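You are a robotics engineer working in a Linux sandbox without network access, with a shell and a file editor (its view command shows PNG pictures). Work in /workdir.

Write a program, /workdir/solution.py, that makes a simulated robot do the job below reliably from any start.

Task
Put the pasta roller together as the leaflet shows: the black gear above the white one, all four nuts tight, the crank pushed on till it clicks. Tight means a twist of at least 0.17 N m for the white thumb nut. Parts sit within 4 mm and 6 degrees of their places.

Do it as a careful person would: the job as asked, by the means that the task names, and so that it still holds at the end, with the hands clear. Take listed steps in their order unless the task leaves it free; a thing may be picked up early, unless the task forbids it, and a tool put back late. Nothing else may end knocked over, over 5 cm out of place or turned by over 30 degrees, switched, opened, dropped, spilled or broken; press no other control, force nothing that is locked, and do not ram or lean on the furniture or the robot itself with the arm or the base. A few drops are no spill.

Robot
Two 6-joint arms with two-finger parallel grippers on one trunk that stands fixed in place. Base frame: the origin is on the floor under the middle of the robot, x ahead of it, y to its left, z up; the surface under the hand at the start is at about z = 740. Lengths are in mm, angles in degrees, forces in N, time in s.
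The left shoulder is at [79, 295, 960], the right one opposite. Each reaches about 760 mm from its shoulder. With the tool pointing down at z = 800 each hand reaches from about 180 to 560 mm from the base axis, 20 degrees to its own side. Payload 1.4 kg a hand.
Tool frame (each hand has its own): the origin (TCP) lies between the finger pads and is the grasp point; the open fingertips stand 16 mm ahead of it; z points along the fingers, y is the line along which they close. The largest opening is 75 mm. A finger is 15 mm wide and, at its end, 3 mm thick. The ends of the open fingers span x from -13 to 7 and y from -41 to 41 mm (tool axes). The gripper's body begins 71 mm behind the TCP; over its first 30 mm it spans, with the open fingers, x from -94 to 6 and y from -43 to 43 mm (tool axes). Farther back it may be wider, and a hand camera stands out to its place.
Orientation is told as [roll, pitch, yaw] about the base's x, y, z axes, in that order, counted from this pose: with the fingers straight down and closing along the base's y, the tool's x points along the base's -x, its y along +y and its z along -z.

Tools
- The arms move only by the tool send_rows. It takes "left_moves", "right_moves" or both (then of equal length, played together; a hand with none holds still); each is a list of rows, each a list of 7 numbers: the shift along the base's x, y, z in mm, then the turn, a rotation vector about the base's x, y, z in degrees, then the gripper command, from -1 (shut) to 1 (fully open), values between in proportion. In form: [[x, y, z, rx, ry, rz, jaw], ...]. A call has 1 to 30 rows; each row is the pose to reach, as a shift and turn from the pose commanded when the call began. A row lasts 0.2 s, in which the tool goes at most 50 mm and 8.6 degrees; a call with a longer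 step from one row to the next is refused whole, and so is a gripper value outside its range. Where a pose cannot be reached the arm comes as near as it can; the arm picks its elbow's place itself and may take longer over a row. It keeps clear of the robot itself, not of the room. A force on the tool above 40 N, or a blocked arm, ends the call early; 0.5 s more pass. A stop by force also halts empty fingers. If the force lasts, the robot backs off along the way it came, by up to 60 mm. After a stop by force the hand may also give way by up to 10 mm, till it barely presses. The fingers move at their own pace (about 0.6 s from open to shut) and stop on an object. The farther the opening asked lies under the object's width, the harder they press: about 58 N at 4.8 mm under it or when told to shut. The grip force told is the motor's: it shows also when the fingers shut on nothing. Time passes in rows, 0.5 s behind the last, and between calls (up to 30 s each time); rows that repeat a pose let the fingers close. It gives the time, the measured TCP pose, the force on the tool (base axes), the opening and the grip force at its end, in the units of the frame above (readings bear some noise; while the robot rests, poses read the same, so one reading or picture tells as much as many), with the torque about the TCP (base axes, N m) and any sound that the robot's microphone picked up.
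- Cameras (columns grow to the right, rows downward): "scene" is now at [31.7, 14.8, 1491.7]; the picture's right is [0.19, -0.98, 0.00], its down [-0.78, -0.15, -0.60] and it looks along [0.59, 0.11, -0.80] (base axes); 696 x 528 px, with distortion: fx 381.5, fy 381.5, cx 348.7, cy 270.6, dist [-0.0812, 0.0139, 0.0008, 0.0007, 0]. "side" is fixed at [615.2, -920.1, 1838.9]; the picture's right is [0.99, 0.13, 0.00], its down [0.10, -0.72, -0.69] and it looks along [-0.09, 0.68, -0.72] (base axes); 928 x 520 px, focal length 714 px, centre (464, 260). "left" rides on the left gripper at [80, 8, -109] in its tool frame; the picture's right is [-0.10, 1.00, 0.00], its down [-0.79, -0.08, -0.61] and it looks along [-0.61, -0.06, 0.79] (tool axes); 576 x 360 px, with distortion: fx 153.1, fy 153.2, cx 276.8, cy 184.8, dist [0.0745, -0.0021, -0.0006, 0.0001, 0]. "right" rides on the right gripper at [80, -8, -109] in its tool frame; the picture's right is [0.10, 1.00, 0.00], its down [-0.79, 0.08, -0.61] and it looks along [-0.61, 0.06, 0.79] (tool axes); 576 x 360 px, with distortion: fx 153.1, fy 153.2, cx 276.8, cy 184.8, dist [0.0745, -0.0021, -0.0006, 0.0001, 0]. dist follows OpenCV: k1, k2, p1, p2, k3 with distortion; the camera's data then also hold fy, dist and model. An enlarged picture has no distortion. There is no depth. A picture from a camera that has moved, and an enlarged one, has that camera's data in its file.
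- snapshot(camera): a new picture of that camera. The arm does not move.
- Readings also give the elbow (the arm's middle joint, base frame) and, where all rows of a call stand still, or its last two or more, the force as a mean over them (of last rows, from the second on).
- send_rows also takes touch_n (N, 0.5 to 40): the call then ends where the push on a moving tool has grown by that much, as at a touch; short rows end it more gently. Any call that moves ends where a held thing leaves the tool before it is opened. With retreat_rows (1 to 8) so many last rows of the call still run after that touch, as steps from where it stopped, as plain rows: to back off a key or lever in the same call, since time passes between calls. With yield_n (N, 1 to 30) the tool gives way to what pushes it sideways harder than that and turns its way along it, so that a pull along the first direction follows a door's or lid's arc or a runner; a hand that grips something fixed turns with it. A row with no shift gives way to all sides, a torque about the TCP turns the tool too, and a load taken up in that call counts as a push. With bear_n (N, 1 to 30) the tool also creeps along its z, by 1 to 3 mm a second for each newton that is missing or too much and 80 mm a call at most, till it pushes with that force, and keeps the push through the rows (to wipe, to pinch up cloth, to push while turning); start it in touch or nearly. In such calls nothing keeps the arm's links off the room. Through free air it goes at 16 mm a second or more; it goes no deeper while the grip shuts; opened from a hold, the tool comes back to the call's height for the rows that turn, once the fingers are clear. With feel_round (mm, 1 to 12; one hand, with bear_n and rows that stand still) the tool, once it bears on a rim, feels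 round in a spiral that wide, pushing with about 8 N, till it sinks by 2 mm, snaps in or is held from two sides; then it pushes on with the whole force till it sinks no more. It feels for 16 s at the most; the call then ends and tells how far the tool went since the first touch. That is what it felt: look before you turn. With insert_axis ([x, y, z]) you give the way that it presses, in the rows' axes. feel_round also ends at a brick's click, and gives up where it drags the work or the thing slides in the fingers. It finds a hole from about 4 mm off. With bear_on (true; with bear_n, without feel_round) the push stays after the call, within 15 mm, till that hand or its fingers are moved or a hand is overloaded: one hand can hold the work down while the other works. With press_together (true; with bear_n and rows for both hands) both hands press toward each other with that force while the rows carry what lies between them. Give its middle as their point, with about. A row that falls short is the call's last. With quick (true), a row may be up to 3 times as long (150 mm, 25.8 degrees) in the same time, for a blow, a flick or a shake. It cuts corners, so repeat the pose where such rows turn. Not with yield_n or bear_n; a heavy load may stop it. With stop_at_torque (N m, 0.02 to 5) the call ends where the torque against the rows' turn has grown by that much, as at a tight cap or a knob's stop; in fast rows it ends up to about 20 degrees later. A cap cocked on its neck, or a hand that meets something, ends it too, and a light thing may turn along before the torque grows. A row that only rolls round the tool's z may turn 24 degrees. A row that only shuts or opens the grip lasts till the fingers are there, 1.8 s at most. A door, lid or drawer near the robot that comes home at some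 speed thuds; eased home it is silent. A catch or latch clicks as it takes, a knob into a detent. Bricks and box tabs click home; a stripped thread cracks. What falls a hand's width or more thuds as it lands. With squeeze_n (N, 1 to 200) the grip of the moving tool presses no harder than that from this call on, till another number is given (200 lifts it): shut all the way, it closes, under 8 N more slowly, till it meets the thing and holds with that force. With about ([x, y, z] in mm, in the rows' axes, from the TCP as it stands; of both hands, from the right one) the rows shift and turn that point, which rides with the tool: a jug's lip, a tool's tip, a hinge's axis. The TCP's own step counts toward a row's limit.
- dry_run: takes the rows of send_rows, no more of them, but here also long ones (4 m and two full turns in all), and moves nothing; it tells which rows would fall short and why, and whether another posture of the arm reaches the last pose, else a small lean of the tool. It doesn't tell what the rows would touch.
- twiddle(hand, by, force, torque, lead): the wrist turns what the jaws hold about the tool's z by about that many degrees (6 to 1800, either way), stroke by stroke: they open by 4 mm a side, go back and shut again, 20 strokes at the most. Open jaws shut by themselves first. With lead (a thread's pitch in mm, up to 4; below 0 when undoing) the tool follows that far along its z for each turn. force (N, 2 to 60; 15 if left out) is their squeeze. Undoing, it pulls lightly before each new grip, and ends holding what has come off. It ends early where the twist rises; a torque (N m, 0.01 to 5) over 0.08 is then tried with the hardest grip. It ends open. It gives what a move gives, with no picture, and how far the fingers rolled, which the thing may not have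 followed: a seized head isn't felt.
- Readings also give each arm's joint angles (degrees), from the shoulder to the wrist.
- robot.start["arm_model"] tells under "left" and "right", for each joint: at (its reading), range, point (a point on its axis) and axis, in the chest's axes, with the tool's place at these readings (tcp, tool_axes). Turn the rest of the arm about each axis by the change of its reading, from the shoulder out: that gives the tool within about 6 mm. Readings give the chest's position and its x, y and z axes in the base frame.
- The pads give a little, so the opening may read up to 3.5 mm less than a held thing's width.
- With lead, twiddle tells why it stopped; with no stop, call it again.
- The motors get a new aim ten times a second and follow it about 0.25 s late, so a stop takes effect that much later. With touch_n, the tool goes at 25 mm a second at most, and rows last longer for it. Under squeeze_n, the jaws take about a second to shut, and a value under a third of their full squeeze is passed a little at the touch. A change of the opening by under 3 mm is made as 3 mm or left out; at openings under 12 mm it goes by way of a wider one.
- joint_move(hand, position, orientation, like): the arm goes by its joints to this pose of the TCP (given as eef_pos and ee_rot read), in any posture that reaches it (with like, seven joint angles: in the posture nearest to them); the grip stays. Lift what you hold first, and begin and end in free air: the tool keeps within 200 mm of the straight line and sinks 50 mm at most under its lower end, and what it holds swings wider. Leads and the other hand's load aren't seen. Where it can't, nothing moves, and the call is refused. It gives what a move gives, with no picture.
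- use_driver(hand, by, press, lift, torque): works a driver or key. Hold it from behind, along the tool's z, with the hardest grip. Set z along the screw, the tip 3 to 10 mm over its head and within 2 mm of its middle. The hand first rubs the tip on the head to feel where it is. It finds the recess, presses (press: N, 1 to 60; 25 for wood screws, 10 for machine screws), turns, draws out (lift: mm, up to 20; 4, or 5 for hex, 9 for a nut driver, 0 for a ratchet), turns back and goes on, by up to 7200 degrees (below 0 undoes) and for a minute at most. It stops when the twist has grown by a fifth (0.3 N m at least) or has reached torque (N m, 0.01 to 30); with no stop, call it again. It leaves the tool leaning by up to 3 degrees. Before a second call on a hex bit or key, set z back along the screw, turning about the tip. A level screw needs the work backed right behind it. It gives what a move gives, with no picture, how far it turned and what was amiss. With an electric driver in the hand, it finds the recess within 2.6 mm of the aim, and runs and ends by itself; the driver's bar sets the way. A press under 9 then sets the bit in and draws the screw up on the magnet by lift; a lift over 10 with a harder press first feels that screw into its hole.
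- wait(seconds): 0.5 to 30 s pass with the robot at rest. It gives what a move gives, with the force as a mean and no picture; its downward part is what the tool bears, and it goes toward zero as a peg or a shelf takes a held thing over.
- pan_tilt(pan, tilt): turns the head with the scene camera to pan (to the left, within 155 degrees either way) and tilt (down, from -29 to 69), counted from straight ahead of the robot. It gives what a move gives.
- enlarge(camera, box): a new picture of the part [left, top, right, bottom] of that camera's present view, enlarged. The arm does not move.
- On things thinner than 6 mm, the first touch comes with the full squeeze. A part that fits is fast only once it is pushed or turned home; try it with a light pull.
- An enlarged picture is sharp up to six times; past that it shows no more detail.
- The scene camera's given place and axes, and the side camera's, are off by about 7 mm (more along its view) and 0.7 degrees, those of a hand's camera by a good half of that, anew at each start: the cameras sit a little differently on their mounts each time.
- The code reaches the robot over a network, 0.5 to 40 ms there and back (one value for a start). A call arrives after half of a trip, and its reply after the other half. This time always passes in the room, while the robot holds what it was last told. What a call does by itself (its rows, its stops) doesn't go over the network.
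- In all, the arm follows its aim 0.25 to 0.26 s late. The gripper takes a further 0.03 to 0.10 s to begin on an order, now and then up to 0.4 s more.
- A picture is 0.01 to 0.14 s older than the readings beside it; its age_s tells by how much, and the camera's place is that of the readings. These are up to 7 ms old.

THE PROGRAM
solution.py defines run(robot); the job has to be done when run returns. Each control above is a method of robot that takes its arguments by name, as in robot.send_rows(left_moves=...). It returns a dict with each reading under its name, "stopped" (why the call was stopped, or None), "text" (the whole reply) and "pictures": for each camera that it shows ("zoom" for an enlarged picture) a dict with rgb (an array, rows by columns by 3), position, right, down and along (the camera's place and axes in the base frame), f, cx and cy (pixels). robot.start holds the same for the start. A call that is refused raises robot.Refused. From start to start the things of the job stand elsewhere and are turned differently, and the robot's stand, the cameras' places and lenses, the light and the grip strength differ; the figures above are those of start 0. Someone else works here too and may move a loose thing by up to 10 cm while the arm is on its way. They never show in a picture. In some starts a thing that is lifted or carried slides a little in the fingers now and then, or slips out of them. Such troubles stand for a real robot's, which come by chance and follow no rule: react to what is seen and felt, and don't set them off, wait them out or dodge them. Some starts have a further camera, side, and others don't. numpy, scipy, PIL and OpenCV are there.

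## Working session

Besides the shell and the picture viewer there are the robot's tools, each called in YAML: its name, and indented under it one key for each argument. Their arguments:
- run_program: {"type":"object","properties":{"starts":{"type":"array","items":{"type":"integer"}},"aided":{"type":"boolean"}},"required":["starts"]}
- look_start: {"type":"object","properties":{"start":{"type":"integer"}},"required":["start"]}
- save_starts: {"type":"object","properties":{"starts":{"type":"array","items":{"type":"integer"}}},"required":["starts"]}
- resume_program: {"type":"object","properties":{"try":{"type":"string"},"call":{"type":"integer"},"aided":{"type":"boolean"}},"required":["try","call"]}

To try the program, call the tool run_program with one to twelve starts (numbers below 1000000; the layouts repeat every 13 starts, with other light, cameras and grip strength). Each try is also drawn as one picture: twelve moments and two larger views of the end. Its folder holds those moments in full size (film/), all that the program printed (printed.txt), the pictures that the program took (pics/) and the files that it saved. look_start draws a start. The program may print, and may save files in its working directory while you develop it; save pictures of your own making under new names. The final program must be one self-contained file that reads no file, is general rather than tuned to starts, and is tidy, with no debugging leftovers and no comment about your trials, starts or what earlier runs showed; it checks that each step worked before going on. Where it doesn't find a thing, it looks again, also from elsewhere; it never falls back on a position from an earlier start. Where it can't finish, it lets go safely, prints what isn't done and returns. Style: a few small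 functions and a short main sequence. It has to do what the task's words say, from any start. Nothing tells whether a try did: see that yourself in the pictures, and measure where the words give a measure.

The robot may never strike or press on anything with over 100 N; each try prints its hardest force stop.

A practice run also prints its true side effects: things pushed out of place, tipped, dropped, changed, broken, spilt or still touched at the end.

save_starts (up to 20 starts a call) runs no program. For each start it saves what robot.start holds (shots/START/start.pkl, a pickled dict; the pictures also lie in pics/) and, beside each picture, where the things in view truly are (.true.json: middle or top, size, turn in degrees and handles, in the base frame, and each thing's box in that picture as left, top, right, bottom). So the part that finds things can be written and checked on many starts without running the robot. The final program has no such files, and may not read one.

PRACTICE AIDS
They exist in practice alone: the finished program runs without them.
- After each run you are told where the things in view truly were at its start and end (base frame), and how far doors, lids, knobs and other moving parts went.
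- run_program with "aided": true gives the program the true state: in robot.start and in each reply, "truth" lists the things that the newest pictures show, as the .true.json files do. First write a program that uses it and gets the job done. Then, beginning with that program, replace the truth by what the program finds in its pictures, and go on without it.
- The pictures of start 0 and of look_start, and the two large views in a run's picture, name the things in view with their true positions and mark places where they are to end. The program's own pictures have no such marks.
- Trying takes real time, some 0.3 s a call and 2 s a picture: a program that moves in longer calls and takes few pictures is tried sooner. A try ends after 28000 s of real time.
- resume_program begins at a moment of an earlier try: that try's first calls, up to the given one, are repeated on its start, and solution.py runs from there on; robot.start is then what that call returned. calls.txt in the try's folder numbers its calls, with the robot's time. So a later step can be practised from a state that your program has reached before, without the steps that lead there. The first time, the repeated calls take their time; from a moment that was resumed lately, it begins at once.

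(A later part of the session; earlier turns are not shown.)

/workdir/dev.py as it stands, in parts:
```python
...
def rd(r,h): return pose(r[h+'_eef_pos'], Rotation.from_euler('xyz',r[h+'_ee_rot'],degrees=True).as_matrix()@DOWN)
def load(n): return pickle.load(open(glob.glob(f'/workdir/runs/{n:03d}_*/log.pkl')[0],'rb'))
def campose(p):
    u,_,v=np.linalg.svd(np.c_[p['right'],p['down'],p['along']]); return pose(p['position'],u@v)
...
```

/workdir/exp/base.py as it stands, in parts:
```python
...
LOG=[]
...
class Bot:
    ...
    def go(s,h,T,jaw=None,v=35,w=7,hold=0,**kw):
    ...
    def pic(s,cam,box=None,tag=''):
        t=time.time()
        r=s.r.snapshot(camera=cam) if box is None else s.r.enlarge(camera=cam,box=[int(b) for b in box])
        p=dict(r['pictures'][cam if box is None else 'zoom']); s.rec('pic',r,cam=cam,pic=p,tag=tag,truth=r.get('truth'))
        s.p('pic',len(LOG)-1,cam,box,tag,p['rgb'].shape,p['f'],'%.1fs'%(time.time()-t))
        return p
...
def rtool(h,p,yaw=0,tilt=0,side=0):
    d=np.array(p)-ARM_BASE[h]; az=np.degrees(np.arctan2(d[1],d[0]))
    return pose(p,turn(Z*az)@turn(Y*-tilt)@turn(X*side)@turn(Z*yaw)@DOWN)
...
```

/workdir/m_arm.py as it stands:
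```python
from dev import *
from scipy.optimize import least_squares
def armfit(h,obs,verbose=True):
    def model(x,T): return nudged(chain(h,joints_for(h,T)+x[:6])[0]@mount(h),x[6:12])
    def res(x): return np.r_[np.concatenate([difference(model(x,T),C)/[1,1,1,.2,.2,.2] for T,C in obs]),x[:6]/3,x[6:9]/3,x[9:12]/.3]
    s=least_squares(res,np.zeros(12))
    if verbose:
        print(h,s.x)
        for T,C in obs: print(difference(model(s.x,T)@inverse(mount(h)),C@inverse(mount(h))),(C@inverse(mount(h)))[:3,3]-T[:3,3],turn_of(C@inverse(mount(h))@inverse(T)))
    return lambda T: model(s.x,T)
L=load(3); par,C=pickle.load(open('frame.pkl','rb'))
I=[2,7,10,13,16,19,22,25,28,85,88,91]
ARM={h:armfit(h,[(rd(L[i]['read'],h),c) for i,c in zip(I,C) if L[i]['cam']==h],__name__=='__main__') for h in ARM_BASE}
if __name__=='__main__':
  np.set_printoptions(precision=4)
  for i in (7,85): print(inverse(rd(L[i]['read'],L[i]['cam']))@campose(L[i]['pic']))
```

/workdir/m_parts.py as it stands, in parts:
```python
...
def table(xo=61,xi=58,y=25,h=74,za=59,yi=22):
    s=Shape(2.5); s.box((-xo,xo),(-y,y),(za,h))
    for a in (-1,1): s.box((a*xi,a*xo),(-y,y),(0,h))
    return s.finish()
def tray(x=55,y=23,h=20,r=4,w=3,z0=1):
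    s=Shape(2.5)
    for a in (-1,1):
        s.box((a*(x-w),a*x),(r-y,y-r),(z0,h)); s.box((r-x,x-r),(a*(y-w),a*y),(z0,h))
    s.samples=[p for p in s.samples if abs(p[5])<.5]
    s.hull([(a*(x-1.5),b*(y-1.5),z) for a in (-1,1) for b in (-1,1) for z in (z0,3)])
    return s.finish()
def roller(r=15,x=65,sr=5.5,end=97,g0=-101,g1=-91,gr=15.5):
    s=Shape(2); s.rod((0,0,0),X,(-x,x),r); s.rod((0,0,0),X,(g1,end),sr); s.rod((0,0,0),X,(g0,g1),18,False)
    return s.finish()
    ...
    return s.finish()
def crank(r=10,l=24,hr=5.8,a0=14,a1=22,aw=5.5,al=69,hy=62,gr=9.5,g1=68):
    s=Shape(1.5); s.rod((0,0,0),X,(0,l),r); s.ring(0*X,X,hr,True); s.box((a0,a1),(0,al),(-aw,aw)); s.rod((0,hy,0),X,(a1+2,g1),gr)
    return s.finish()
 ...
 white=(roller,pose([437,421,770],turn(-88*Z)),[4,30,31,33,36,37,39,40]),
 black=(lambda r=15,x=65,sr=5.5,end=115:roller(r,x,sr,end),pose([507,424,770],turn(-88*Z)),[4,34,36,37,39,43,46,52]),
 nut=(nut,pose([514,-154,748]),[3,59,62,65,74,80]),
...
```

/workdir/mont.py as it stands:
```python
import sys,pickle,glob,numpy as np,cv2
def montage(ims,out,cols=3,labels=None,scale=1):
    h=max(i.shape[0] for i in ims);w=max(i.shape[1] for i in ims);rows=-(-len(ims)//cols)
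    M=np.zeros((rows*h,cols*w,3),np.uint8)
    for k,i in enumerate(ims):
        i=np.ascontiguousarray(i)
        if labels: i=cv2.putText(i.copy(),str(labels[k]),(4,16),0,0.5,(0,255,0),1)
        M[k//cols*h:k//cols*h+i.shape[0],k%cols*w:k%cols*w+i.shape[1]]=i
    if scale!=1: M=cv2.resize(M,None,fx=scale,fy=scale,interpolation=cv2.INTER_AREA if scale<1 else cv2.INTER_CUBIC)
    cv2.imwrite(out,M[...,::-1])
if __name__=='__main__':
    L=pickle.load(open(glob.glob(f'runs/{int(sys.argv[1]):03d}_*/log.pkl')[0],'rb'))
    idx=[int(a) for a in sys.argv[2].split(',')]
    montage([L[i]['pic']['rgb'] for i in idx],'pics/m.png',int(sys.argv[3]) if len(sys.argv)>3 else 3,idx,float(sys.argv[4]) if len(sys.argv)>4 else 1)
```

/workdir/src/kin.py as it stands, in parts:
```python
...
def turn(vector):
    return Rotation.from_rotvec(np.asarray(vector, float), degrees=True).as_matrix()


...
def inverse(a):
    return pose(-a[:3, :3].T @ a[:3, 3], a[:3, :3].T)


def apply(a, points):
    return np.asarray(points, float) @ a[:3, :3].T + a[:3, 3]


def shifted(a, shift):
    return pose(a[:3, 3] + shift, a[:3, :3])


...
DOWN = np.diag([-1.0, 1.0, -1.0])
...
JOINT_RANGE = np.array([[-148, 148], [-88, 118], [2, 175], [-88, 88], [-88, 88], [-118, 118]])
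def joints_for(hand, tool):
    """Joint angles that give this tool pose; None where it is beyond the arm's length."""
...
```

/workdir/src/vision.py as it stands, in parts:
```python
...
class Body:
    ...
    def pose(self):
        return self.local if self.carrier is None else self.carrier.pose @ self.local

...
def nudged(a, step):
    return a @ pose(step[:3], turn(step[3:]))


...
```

View /workdir/pics/m1.png

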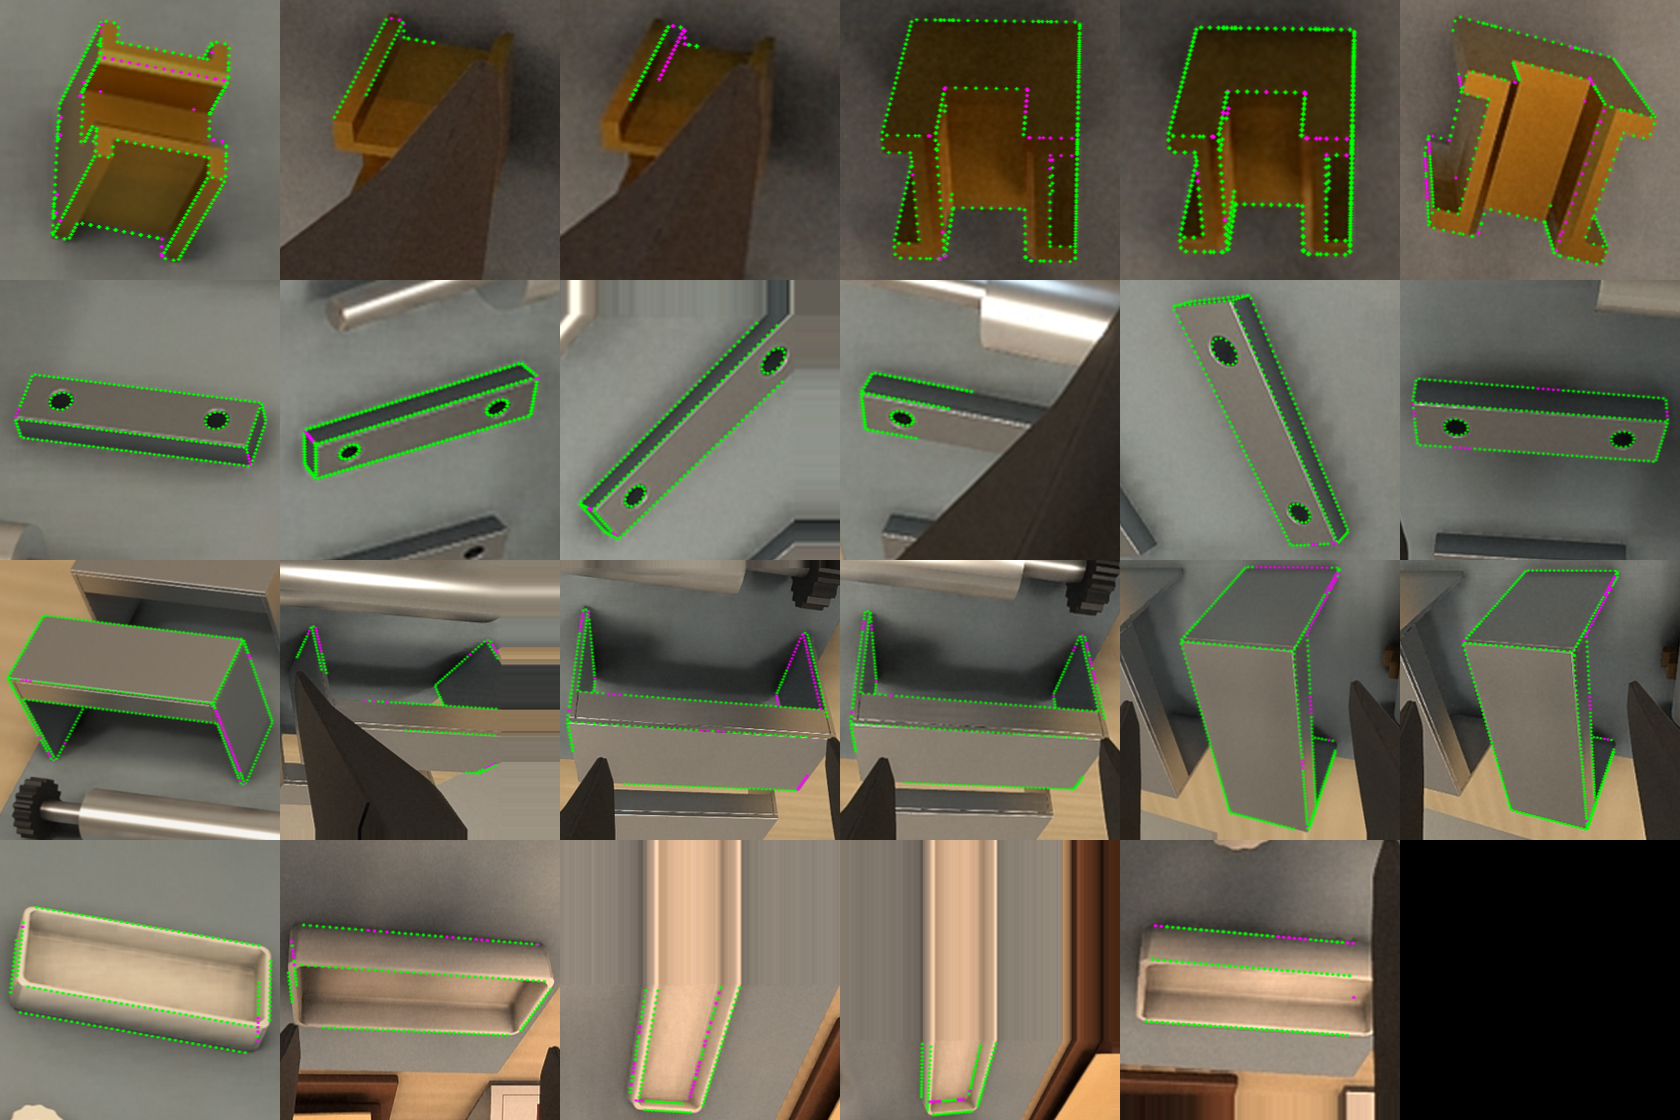

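View /workdir/pics/m.png

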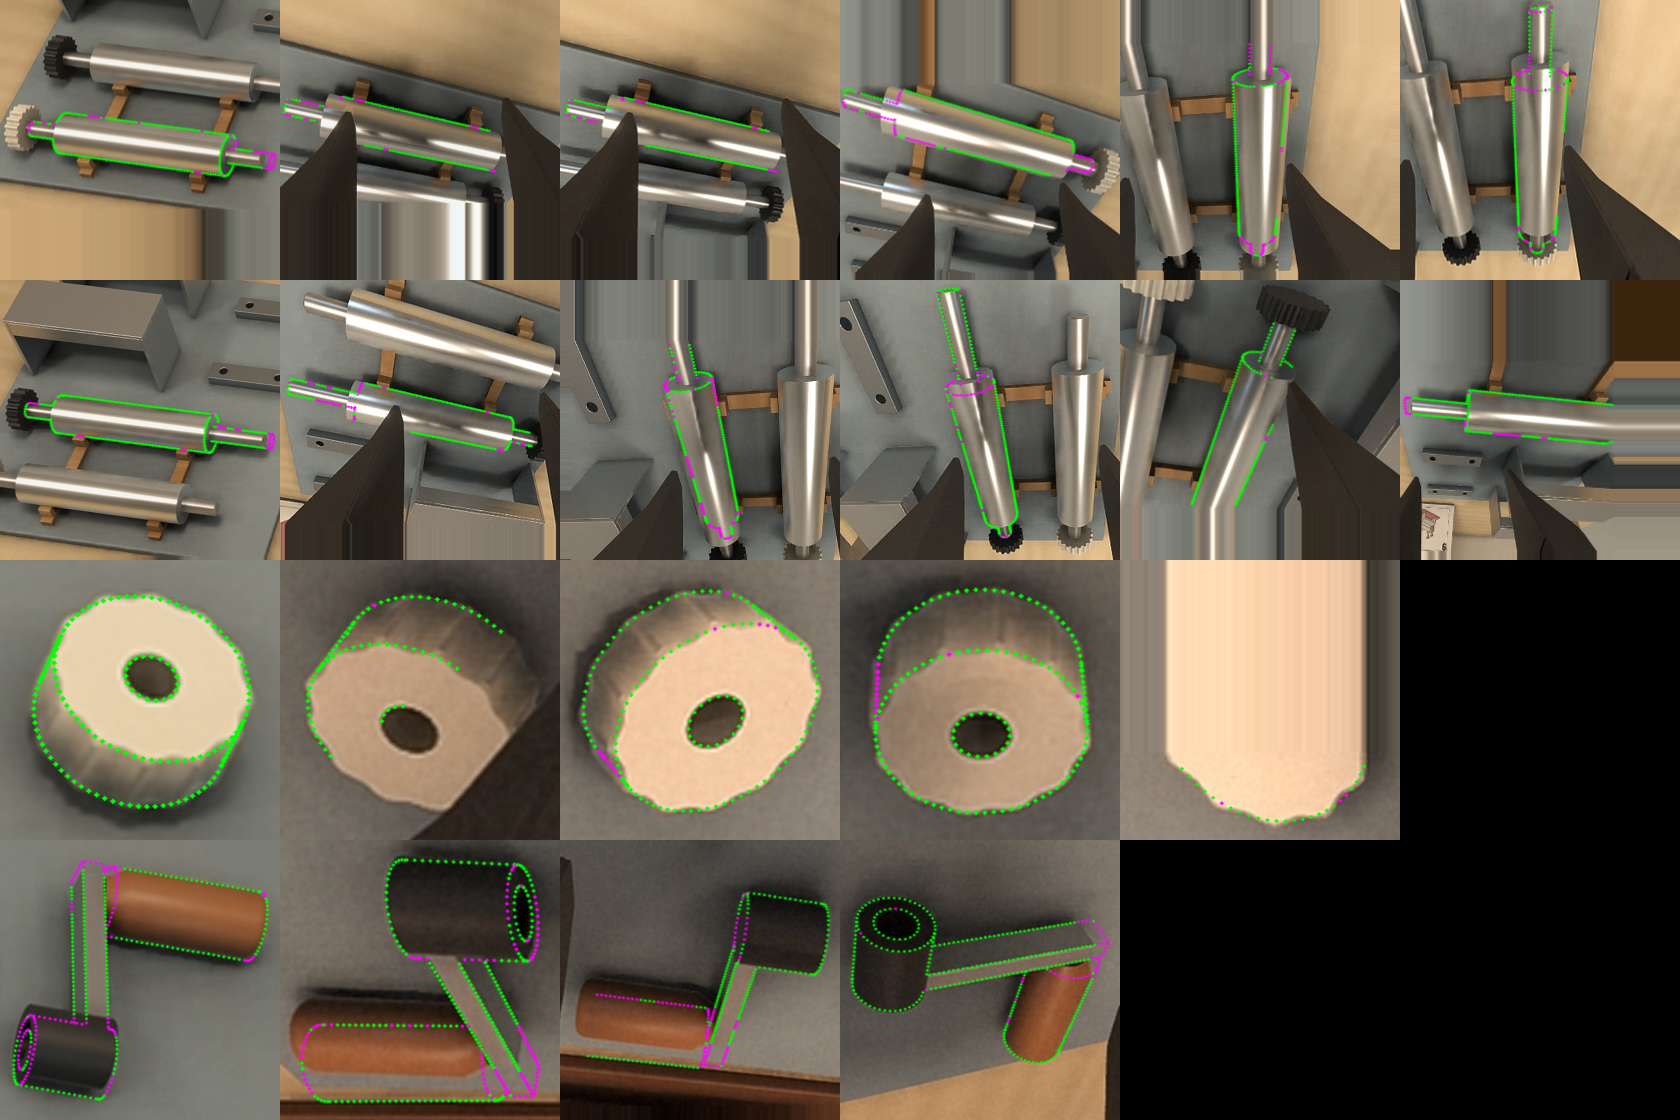

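```bash
cd /workdir && cat > t4.py <<'EOF'
from dev import *
L=load(3)
def bp(i,u,v,z,T):
    p=L[i]['pic'];C=inverse(T)@nudged(campose(p),np.array([-9.01,-5.61,-8.47,0.13,0.33,-0.25]))
    d=C[:3,:3]@[(u-p['cx'])/p['f'],(v-p['cy'])/p['f'],1]; return (C[:3,3]+d*(z-C[2,3])/d[2])[:2]
T=pose([437,421,770],turn(-88*Z))
print([bp(4,u,v,0,T) for u,v in [(140,377),(393,408),(138,438),(388,472),(445,446),(72,363),(90,365)]])
print([bp(4,u,v,0,T) for u,v in [(194,271),(437,299),(191,327),(431,360),(519,340)]])
T=pose([566,-222,759],turn(-92*Z))
print([bp(3,u,v,3,T) for u,v in [(408,141),(405,185),(459,148),(455,191),(447,62),(468,60),(545,71),(543,112),(551,92),(455,80)]])
EOF
python3 t4.py
```

```text
[array([-72.94,  17.14]), array([63.28, 19.24]), array([-58.37, -18.61]), array([ 73.33, -18.06]), array([96.77,  1.22]), array([-111.7 ,   19.98]), array([-101.87,   20.25])]
[array([-73.03,  88.29]), array([63.73, 90.71]), array([-59.6 ,  52.01]), array([73.12, 51.42]), array([115.08,  71.26])]
[array([ 3.32, 41.46]), array([ 1.68, 13.39]), array([28.72, 42.88]), array([26.15, 15.36]), array([23.81, 98.6 ]), array([ 34.71, 102.5 ]), array([ 74.21, 104.17]), array([71.8 , 76.19]), array([76.56, 90.55]), array([27.68, 87.25])]
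```

```bash
cd /workdir && sed -i 's/def roller(r=15,x=65,sr=5.5,end=97,g0=-101,g1=-91,gr=15.5)/def roller(r=16,x=67,sr=6,end=95,g0=-102,g1=-94)/; s/lambda r=15,x=65,sr=5.5,end=115/lambda r=16,x=67,sr=6,end=114/; s/pose(\[437,421,770\]/pose([437,420,770]/; s/pose(\[507,424,770\]/pose([507,422.5,770]/; s/def crank(r=10,l=24,hr=5.8,a0=14,a1=22,aw=5.5,al=69,hy=62,gr=9.5,g1=68)/def crank(r=11,l=25,hr=6.2,a0=17,a1=24,aw=6,al=67,hy=61,gr=10,g1=73)/; s/pose(\[566,-222,759\]/pose([593,-225,759]/; s/def tray(x=55,y=23,h=20,r=4,w=3,z0=1)/def tray(x=55,y=23,h=20,r=4,w=2,z0=.5)/' m_parts.py; python3 m_parts.py white black crank tray; python3 -c "
import cv2;i=cv2.imread('/workdir/pics/m.png');cv2.imwrite('/workdir/pics/m.png',i[280:,:1400])"
```

```text
4 0.73 [-1.2  3.5 -5.8  0.  -0.3 -0.1]; 30 0.72 [10.5  2.2 -4.1 -0.1 -0.2 -0.5]; 31 0.77 [ 0.5  2.4 -4.5 -0.1  0.  -0.1]; 33 0.77 [14.   5.7  2.   0.3 -0.3 -0.4]; 36 0.87 [12.1  2.   1.4  0.1  0.7  0.3]; 37 0.83 [12.1  2.1  0.9  0.1  0.6  0.3]; 39 0.87 [13.7  3.4  5.6  0.1  0.   0.2]; 40 0.81 [14.1  3.2  4.1  0.2  0.3  0.1]; 
r=16.10, x=66.73(±0.3), sr=6.00, end=93.41(±0.4), g0=-102.00(±2.0), g1=-95.16(±0.5) score 0.82
4 0.75 [-0.3  3.1 -3.8  0.1 -0.3 -0.1]; 34 0.70 [14.2  6.7  0.8  0.3 -0.3 -0.8]; 36 0.78 [12.   2.4  1.2  0.1  0.6  0. ]; 37 0.76 [11.4  2.8  0.1  0.1  0.8  0. ]; 39 0.55 [-3.   4.7  0.   0.2  0.2  0.2]; 43 0.62 [  9.7  17.5 -15.5   0.3  -0.2  -0.4]; 46 0.80 [ 8.3  5.2  0.1  0.2 -0.4  0.1]; 52 0.31 [ 0.2 -9.6  7.5 -0.5  0.1  0.7]; 
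r=16.04, x=66.69(±0.2), sr=6.08, end=111.93(±0.4) score 0.69
3 0.56 [ 3.4 10.9 -8.6  0.4 -0.4  0.3]; 72 0.73 [-4.6  2.7 -4.7  0.4 -0.5  0.6]; 74 0.83 [-5.1  0.7 -4.8 -0.1  0.2  0.5]; 77 0.58 [-10.4   2.8  -2.1   0.7  -0.5   0.5]; 80 0.69 [-5.8 -0.1 -3.7 -0.1 -0.3  0.7]; 
r=10.90, l=24.66, hr=6.18, a0=17.12, a1=23.82, aw=5.56, al=66.65(±0.4), hy=60.88(±0.3), gr=11.01, g1=71.57(±0.4) score 0.75
3 0.86 [ 1.8  1.5 -1.  -0.2 -0.3  0.2]; 71 0.68 [-5.4 -2.6 -1.9 -1.  -0.2  0.4]; 75 0.81 [ -3.    3.8 -13.8   0.1   0.    0.6]; 81 0.85 [-6.2 -2.4 -4.7  0.5  0.1  0.7]; 66 0.69 [-5.4  3.9 -4.  -0.1 -0.4  0.7]; 
x=55.06(±0.3), y=22.94, r=4.02(±2.0), w=0.00, z0=0.26 score 0.81
```

View /workdir/pics/m.png

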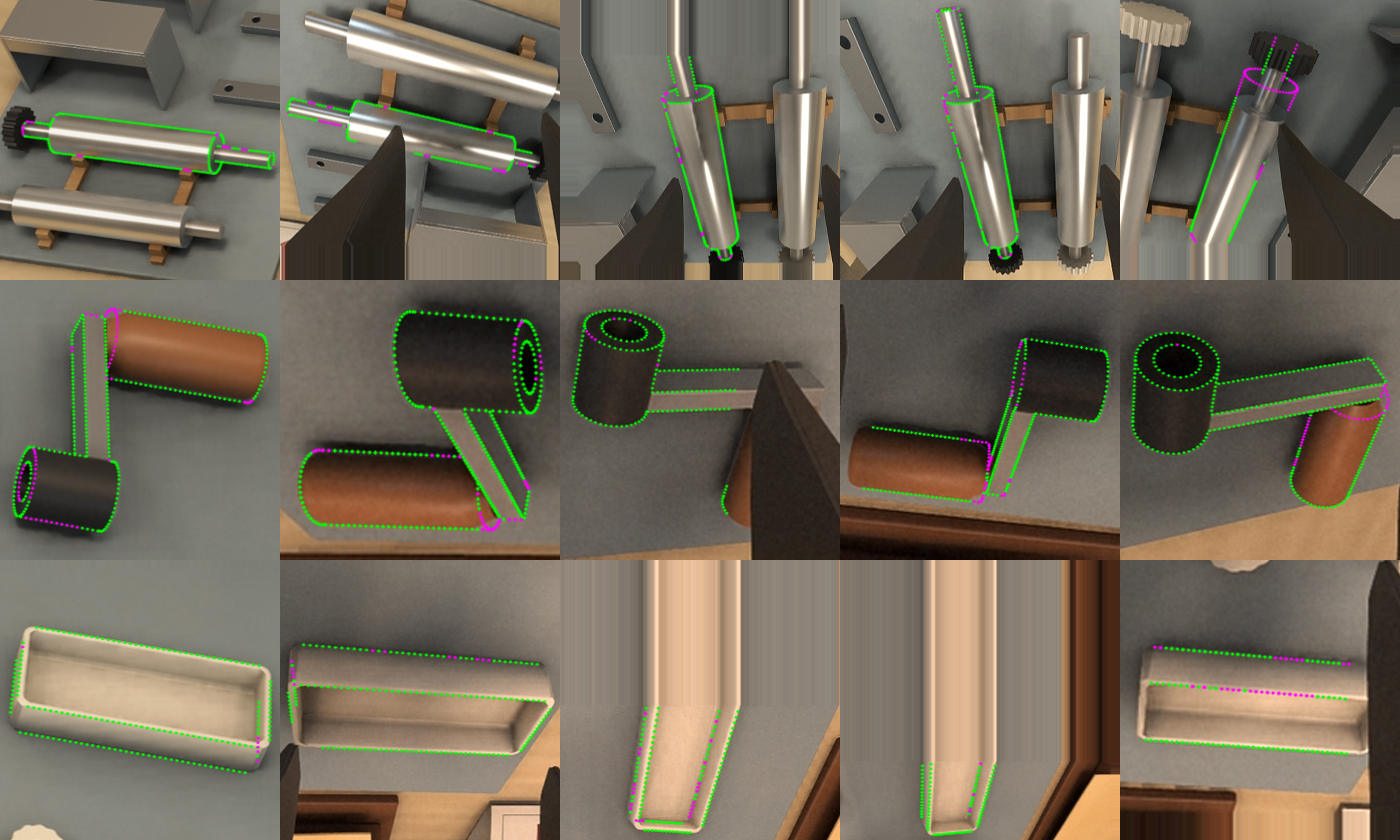

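```bash
cd /workdir
cat > exp/e2.py <<'EOF'
def aim(b,h,p,half=120):
    c=rd(b.last,h); s=1 if h=='left' else -1
    C=c@pose([80,8*s,-109],np.array([[-.1*s,1,0],[-.79,-.08*s,-.61],[-.61,-.06*s,.79]]).T)
    l=apply(inverse(C),p); u,v=l[:2]/l[2]*153+[277,185]; u=np.clip(u,half,576-half); v=np.clip(v,half*.625,360-half*.625)
    return [u-half,v-half*.625,u+half,v+half*.625]
BOX=[157,70,397,220]
def poses():
    rng=np.random.default_rng(1); out=[]
    for c in [(440,150,945)]*7+[(450,420,870)]*6+[(400,150,945)]*3:
        while 1:
            T=rtool('left',c+rng.uniform(-1,1,3)*[70,50,10],rng.uniform(-70,70),rng.uniform(-3,25),rng.uniform(-12,12)); q=joints_for('left',T)
            if q is not None and (q>JOINT_RANGE[:,0]+25).all() and (q<JOINT_RANGE[:,1]-8).all(): break
        out.append(T)
    return out
def main(b):
    h='left'
    for yaw in (0,90):
        b.go(h,rtool(h,[400,120,1180],yaw,100,0),jaw=0,hold=2)
        p=b.last['pictures']['scene'] if 0 else b.r.start['pictures']['scene']
        l=(np.array(b.last['left_eef_pos'])-p['position']+[-40,20,0])@np.c_[p['right'],p['down'],p['along']]; u,v=l[:2]/l[2]*p['f']+[p['cx'],p['cy']]
        b.pic('scene',[u-75,v-57,u+75,v+57],'finger')
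    b.go(h,rtool(h,[330,200,1000],0,20,0),jaw=1)
    T=rtool(h,[440,160,935],20,10,0)
    for j in (-1,-.3,1):
        b.go(h,T,jaw=j,hold=4); b.pic(h,BOX,'jaw')
    for d in [(0,2,0),(0,4,0),(0,8,0),(0,14,0),(0,12,0),(0,10,0),(0,7,0),(0,4,0),(0,0,0),(3,0,0),(6,0,0),(12,0,0),(9,0,0),(6,0,0),(0,0,0),(0,0,-4),(0,0,-8),(0,0,-16),(0,0,-12),(0,0,-8),(0,0,-4),(0,0,4)]:
        b.go(h,shifted(T,d),hold=1); b.pic(h,BOX,'step')
    for T in poses():
        if (T[1,3]>300)!=(b.cmd[h][1,3]>300): b.go(h,rtool(h,[400,330,930],0,10,0))
        b.go(h,T,hold=1,v=45,w=8); b.pic(h,BOX,'rand')
EOF
cat src/kin.py exp/base.py exp/e2.py > solution.py; python3 -c "
exec(open('solution.py').read())
for y in (0,90): print(joints_for('left',rtool('left',[400,120,1180],y,100,0)).round())
poses()"
```

```text
[-28. -30. 135. -25.   0.   0.]
[-17. -25. 143. -38. -11.  92.]
```

run_program:
  starts: [1]
  aided: true

```text
start 1: the program ran to its end; ended at 81 s after 89 calls; force stops 0; side effects: none; picture: runs/004_start1/film.png
truly, at the start (base frame, mm): red roller frame middle [535.0, 151.0, 808.0], turned -74.0 degrees; white-geared roller middle [434.0, 436.0, 770.0], turned 0.0 degrees; feed table middle [580.0, 490.0, 785.0], turned -90.0 degrees; bridge plate middle [580.0, 355.0, 753.0], turned 0.0 degrees; black-geared roller middle [504.0, 426.0, 770.0], turned 0.0 degrees; feed table middle [668.0, 490.0, 785.0], turned -90.0 degrees; bridge plate middle [660.0, 355.0, 753.0], turned 0.0 degrees; brass bearing block middle [427.0, -78.0, 765.0], turned -86.0 degrees; brass bearing block middle [431.0, -144.0, 765.0], turned -86.0 degrees; brass bearing block middle [435.0, -210.0, 765.0], turned -86.0 degrees; brass bearing block middle [439.0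, -275.0, 765.0], turned -86.0 degrees; flour tray middle [589.0, -107.0, 758.0], turned -86.0 degrees; white thumb nut middle [494.0, -74.0, 756.0], turned 94.0 degrees; white thumb nut middle [498.0, -140.0, 756.0], turned 94.0 degrees; white thumb nut middle [502.0, -205.0, 756.0], turned 94.0 degrees; white thumb nut middle [506.0, -271.0, 756.0], turned 94.0 degrees
truly, at the end (base frame, mm): red roller frame middle [535.0, 151.0, 808.0], turned -74.0 degrees; white-geared roller middle [434.0, 436.0, 770.0], turned 0.0 degrees; feed table middle [580.0, 490.0, 785.0], turned -90.0 degrees; bridge plate middle [580.0, 355.0, 753.0], turned 0.0 degrees; black-geared roller middle [504.0, 426.0, 770.0], turned 0.0 degrees; feed table middle [668.0, 490.0, 785.0], turned -90.0 degrees; bridge plate middle [660.0, 355.0, 753.0], turned 0.0 degrees; brass bearing block middle [427.0, -78.0, 765.0], turned -86.0 degrees; brass bearing block middle [431.0, -144.0, 765.0], turned -86.0 degrees; brass bearing block middle [435.0, -210.0, 765.0], turned -86.0 degrees; brass bearing block middle [439.0, -275.0, 765.0], turned -86.0 degrees; flour tray middle [589.0, -107.0, 758.0], turned -86.0 degrees; white thumb nut middle [494.0, -74.0, 756.0], turned 94.0 degrees; white thumb nut middle [498.0, -140.0, 756.0], turned 94.0 degrees; white thumb nut middle [502.0, -205.0, 756.0], turned 94.0 degrees; white thumb nut middle [506.0, -271.0, 756.0], turned 94.0 degrees
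```

```bash
cd /workdir && cat > exp/e3.py <<'EOF'
E=turn([-1.8,-5.2,7.5])
def cal(T): return pose(T[:3,3]-[-2.5,-9,2],E.T@T[:3,:3])
F=pose([521,111,740],turn(-108*Z))
def G(y,z,F=F): return cal(pose(apply(F,[-80,y,z]),F[:3,:3]@turn(90*Z)@turn(-25*Y)@DOWN))
def tr(b):
    b.pic('scene',[250,200,460,360])
    b.p([t for t in LOG[-1]['truth'] if 'frame' in t['name']] if isinstance(LOG[-1]['truth'],list) else LOG[-1]['truth'])
def main(b):
    h='left'
    b.go(h,G(-90,170),jaw=.2)
    b.go(h,G(-90,62),hold=1); b.pic(h,[157,90,397,240])
    b.go(h,G(-25,62),hold=1,v=15); b.pic(h,[157,90,397,240])
    b.go(h,G(-25,62),jaw=-1,hold=4); tr(b)
    for k in range(1,8):
        b.go(h,G(-25,62,pose([521-25*k,111-8*k,740],turn((-108+2*k)*Z))),v=8); b.p(b.last['left_moment']); tr(b)
    b.go(h,b.cmd[h],jaw=.2,hold=4); b.go(h,shifted(b.cmd[h],[-30,0,130]));tr(b)
EOF
cat src/kin.py exp/base.py exp/e3.py > solution.py
```

```text
(no output)
```

run_program:
  starts: [0]
  aided: true

```text
start 0: the program ran to its end; ended at 20 s after 24 calls; force stops 0; side effects: none; picture: runs/005_start0/film.png
truly, at the start (base frame, mm): red roller frame middle [521.0, 111.0, 808.0], turned -108.0 degrees; white-geared roller middle [437.0, 423.0, 770.0], turned 2.0 degrees; feed table middle [581.0, 483.0, 785.0], turned -88.0 degrees; bridge plate middle [586.0, 348.0, 753.0], turned 2.0 degrees; black-geared roller middle [507.0, 417.0, 770.0], turned 2.0 degrees; feed table middle [669.0, 486.0, 785.0], turned -88.0 degrees; bridge plate middle [666.0, 351.0, 753.0], turned 2.0 degrees; brass bearing block middle [449.0, -86.0, 765.0], turned -92.0 degrees; brass bearing block middle [447.0, -152.0, 765.0], turned -92.0 degrees; brass bearing block middle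 [445.0, -218.0, 765.0], turned -92.0 degrees; brass bearing block middle [443.0, -284.0, 765.0], turned -92.0 degrees; flour tray middle [608.0, -129.0, 758.0], turned -92.0 degrees; white thumb nut middle [516.0, -88.0, 756.0], turned 88.0 degrees; white thumb nut middle [514.0, -154.0, 756.0], turned 88.0 degrees; white thumb nut middle [512.0, -220.0, 756.0], turned 88.0 degrees; white thumb nut middle [510.0, -286.0, 756.0], turned 88.0 degrees
truly, at the end (base frame, mm): red roller frame middle [431.0, 101.0, 808.0], turned -75.0 degrees; white-geared roller middle [437.0, 423.0, 770.0], turned 2.0 degrees; feed table middle [581.0, 483.0, 785.0], turned -88.0 degrees; bridge plate middle [586.0, 348.0, 753.0], turned 2.0 degrees; black-geared roller middle [507.0, 417.0, 770.0], turned 2.0 degrees; feed table middle [669.0, 486.0, 785.0], turned -88.0 degrees; bridge plate middle [666.0, 351.0, 753.0], turned 2.0 degrees; brass bearing block middle [449.0, -86.0, 765.0], turned -92.0 degrees; brass bearing block middle [447.0, -152.0, 765.0], turned -92.0 degrees; brass bearing block middle [445.0, -218.0, 765.0], turned -92.0 degrees; brass bearing block middle [443.0, -284.0, 765.0], turned -92.0 degrees; flour tray middle [608.0, -129.0, 758.0], turned -92.0 degrees; white thumb nut middle [516.0, -88.0, 756.0], turned 88.0 degrees; white thumb nut middle [514.0, -154.0, 756.0], turned 88.0 degrees; white thumb nut middle [512.0, -220.0, 756.0], turned 88.0 degrees; white thumb nut middle [510.0, -286.0, 756.0], turned 88.0 degrees
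```

```bash
cd /workdir && grep -v '^pic' runs/005*/log.txt | sed "s/'name': 'red roller frame', //; s/'size.*0\], 'yaw/'yaw/; s/'box.*//; s/q \[.*\] w/w/" | cut -c1-200; python3 - <<'EOF'
from dev import *
A=load(4);B=load(5)
pa=[e for e in A if e['kind']=='pic'];pb=[e for e in B if e['kind']=='pic']
montage([e['pic']['rgb'] for e in pa[:3]+[pb[1],pb[2],pb[-2]]],'pics/m.png',3,scale=.85)
EOF
```

```text
left t 1.8 to [462.6 223.9 908. ] err [-0.   0.6  5.8] [ 0.1 -0.5  0. ] F [2.0, -1.1, 1.0] w 44.9 None 1.9s
left t 3.3 to [462.6 223.9 800. ] err [1.3 0.8 5.7] [ 0.2 -0.6 -0. ] F [0.7, -0.1, 1.1] w 44.9 None 1.6s
left t 5.1 to [524.4 203.8 800. ] err [-0.  2.  3.] [-0.1 -0.6 -0.1] F [-4.6, 0.2, 0.4] w 44.9 None 1.6s
left t 6.9 to [524.4 203.8 800. ] err [-1.5 -3.   2.9] [-0.2 -0.3 -0.1] F [-5.2, -1.4, -0.3] w 16.0 None 2.8s
[{'centre': [521.0, 111.0, 808.0], 'yaw': -108.0, 'tilt': 0, 'foot_top_z': [740.0, 877.0]}]
left t 8.3 to [496.5 195.8 800. ] err [24.6  2.7  1.3] [-0.7 -4.7 -1.6] F [12.6, 1.0, 0.0] w 16.0 None 2.2s
[-0.28, 0.64, -0.45]
[{'centre': [521.0, 111.0, 808.0], 'yaw': -108.0, 'tilt': 0, 'foot_top_z': [740.0, 877.0]}]
left t 9.7 to [468.6 187.7 800. ] err [36.7  9.8 -0.2] [-0.6 -6.5  0.6] F [11.5, 4.2, -0.7] w 16.0 None 2.3s
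[-0.72, 0.16, -0.32]
[{'centre': [514.0, 111.0, 808.0], 'yaw': -104.0, 'tilt': 0, 'foot_top_z': [740.0, 877.0]}]
left t 11.1 to [440.7 179.4 800. ] err [41.  16.4 -0.6] [-0.  -7.2  4.6] F [13.6, 4.1, -0.6] w 16.0 None 2.4s
[-0.6, 0.32, 0.12]
[{'centre': [501.0, 111.0, 808.0], 'yaw': -97.0, 'tilt': 0, 'foot_top_z': [740.0, 877.0]}]
left t 12.5 to [412.8 171.1 800. ] err [44.4 22.1 -0.6] [ 0.9 -8.   8.3] F [14.1, 4.7, -3.1] w 16.0 None 2.5s
[-0.5, 0.45, 0.66]
[{'centre': [486.0, 110.0, 808.0], 'yaw': -91.0, 'tilt': 0, 'foot_top_z': [740.0, 877.0]}]
left t 13.9 to [384.9 162.7 800. ] err [47.6 26.3 -0.4] [ 1.6 -8.7 11. ] F [15.3, 5.9, -1.4] w 16.0 None 2.4s
[-0.39, 0.35, 0.94]
[{'centre': [470.0, 108.0, 808.0], 'yaw': -86.0, 'tilt': 0, 'foot_top_z': [740.0, 877.0]}]
left t 15.3 to [357.  154.2 800. ] err [49.  29.4  0.5] [ 2.7 -9.3 12.8] F [15.7, 6.7, -3.2] w 16.6 None 2.4s
[-0.42, 0.19, 1.06]
[{'centre': [452.0, 105.0, 808.0], 'yaw': -80.0, 'tilt': 0, 'foot_top_z': [740.0, 877.0]}]
left t 16.7 to [329.1 145.5 800. ] err [48.3 30.9  1.6] [  3.5 -10.1  14. ] F [14.2, 7.2, -3.3] w 17.2 None 2.3s
[-0.21, -0.15, 1.21]
[{'centre': [431.0, 102.0, 808.0], 'yaw': -75.0, 'tilt': 0, 'foot_top_z': [740.0, 877.0]}]
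left t 18.4 to [329.1 145.5 800. ] err [ 4.8 -2.  -0.4] [-0.  -0.9  0.8] F [2.3, -1.5, -1.4] w 45.4 None 2.0s
left t 19.8 to [299.1 145.5 930. ] err [-2.1  1.4 -6.7] [ 0.2  0.6 -0.2] F [-0.1, 1.5, -2.2] w 45.4 None 1.4s
[{'centre': [431.0, 101.0, 808.0], 'yaw': -75.0, 'tilt': 0, 'foot_top_z': [740.0, 877.0]}]
```

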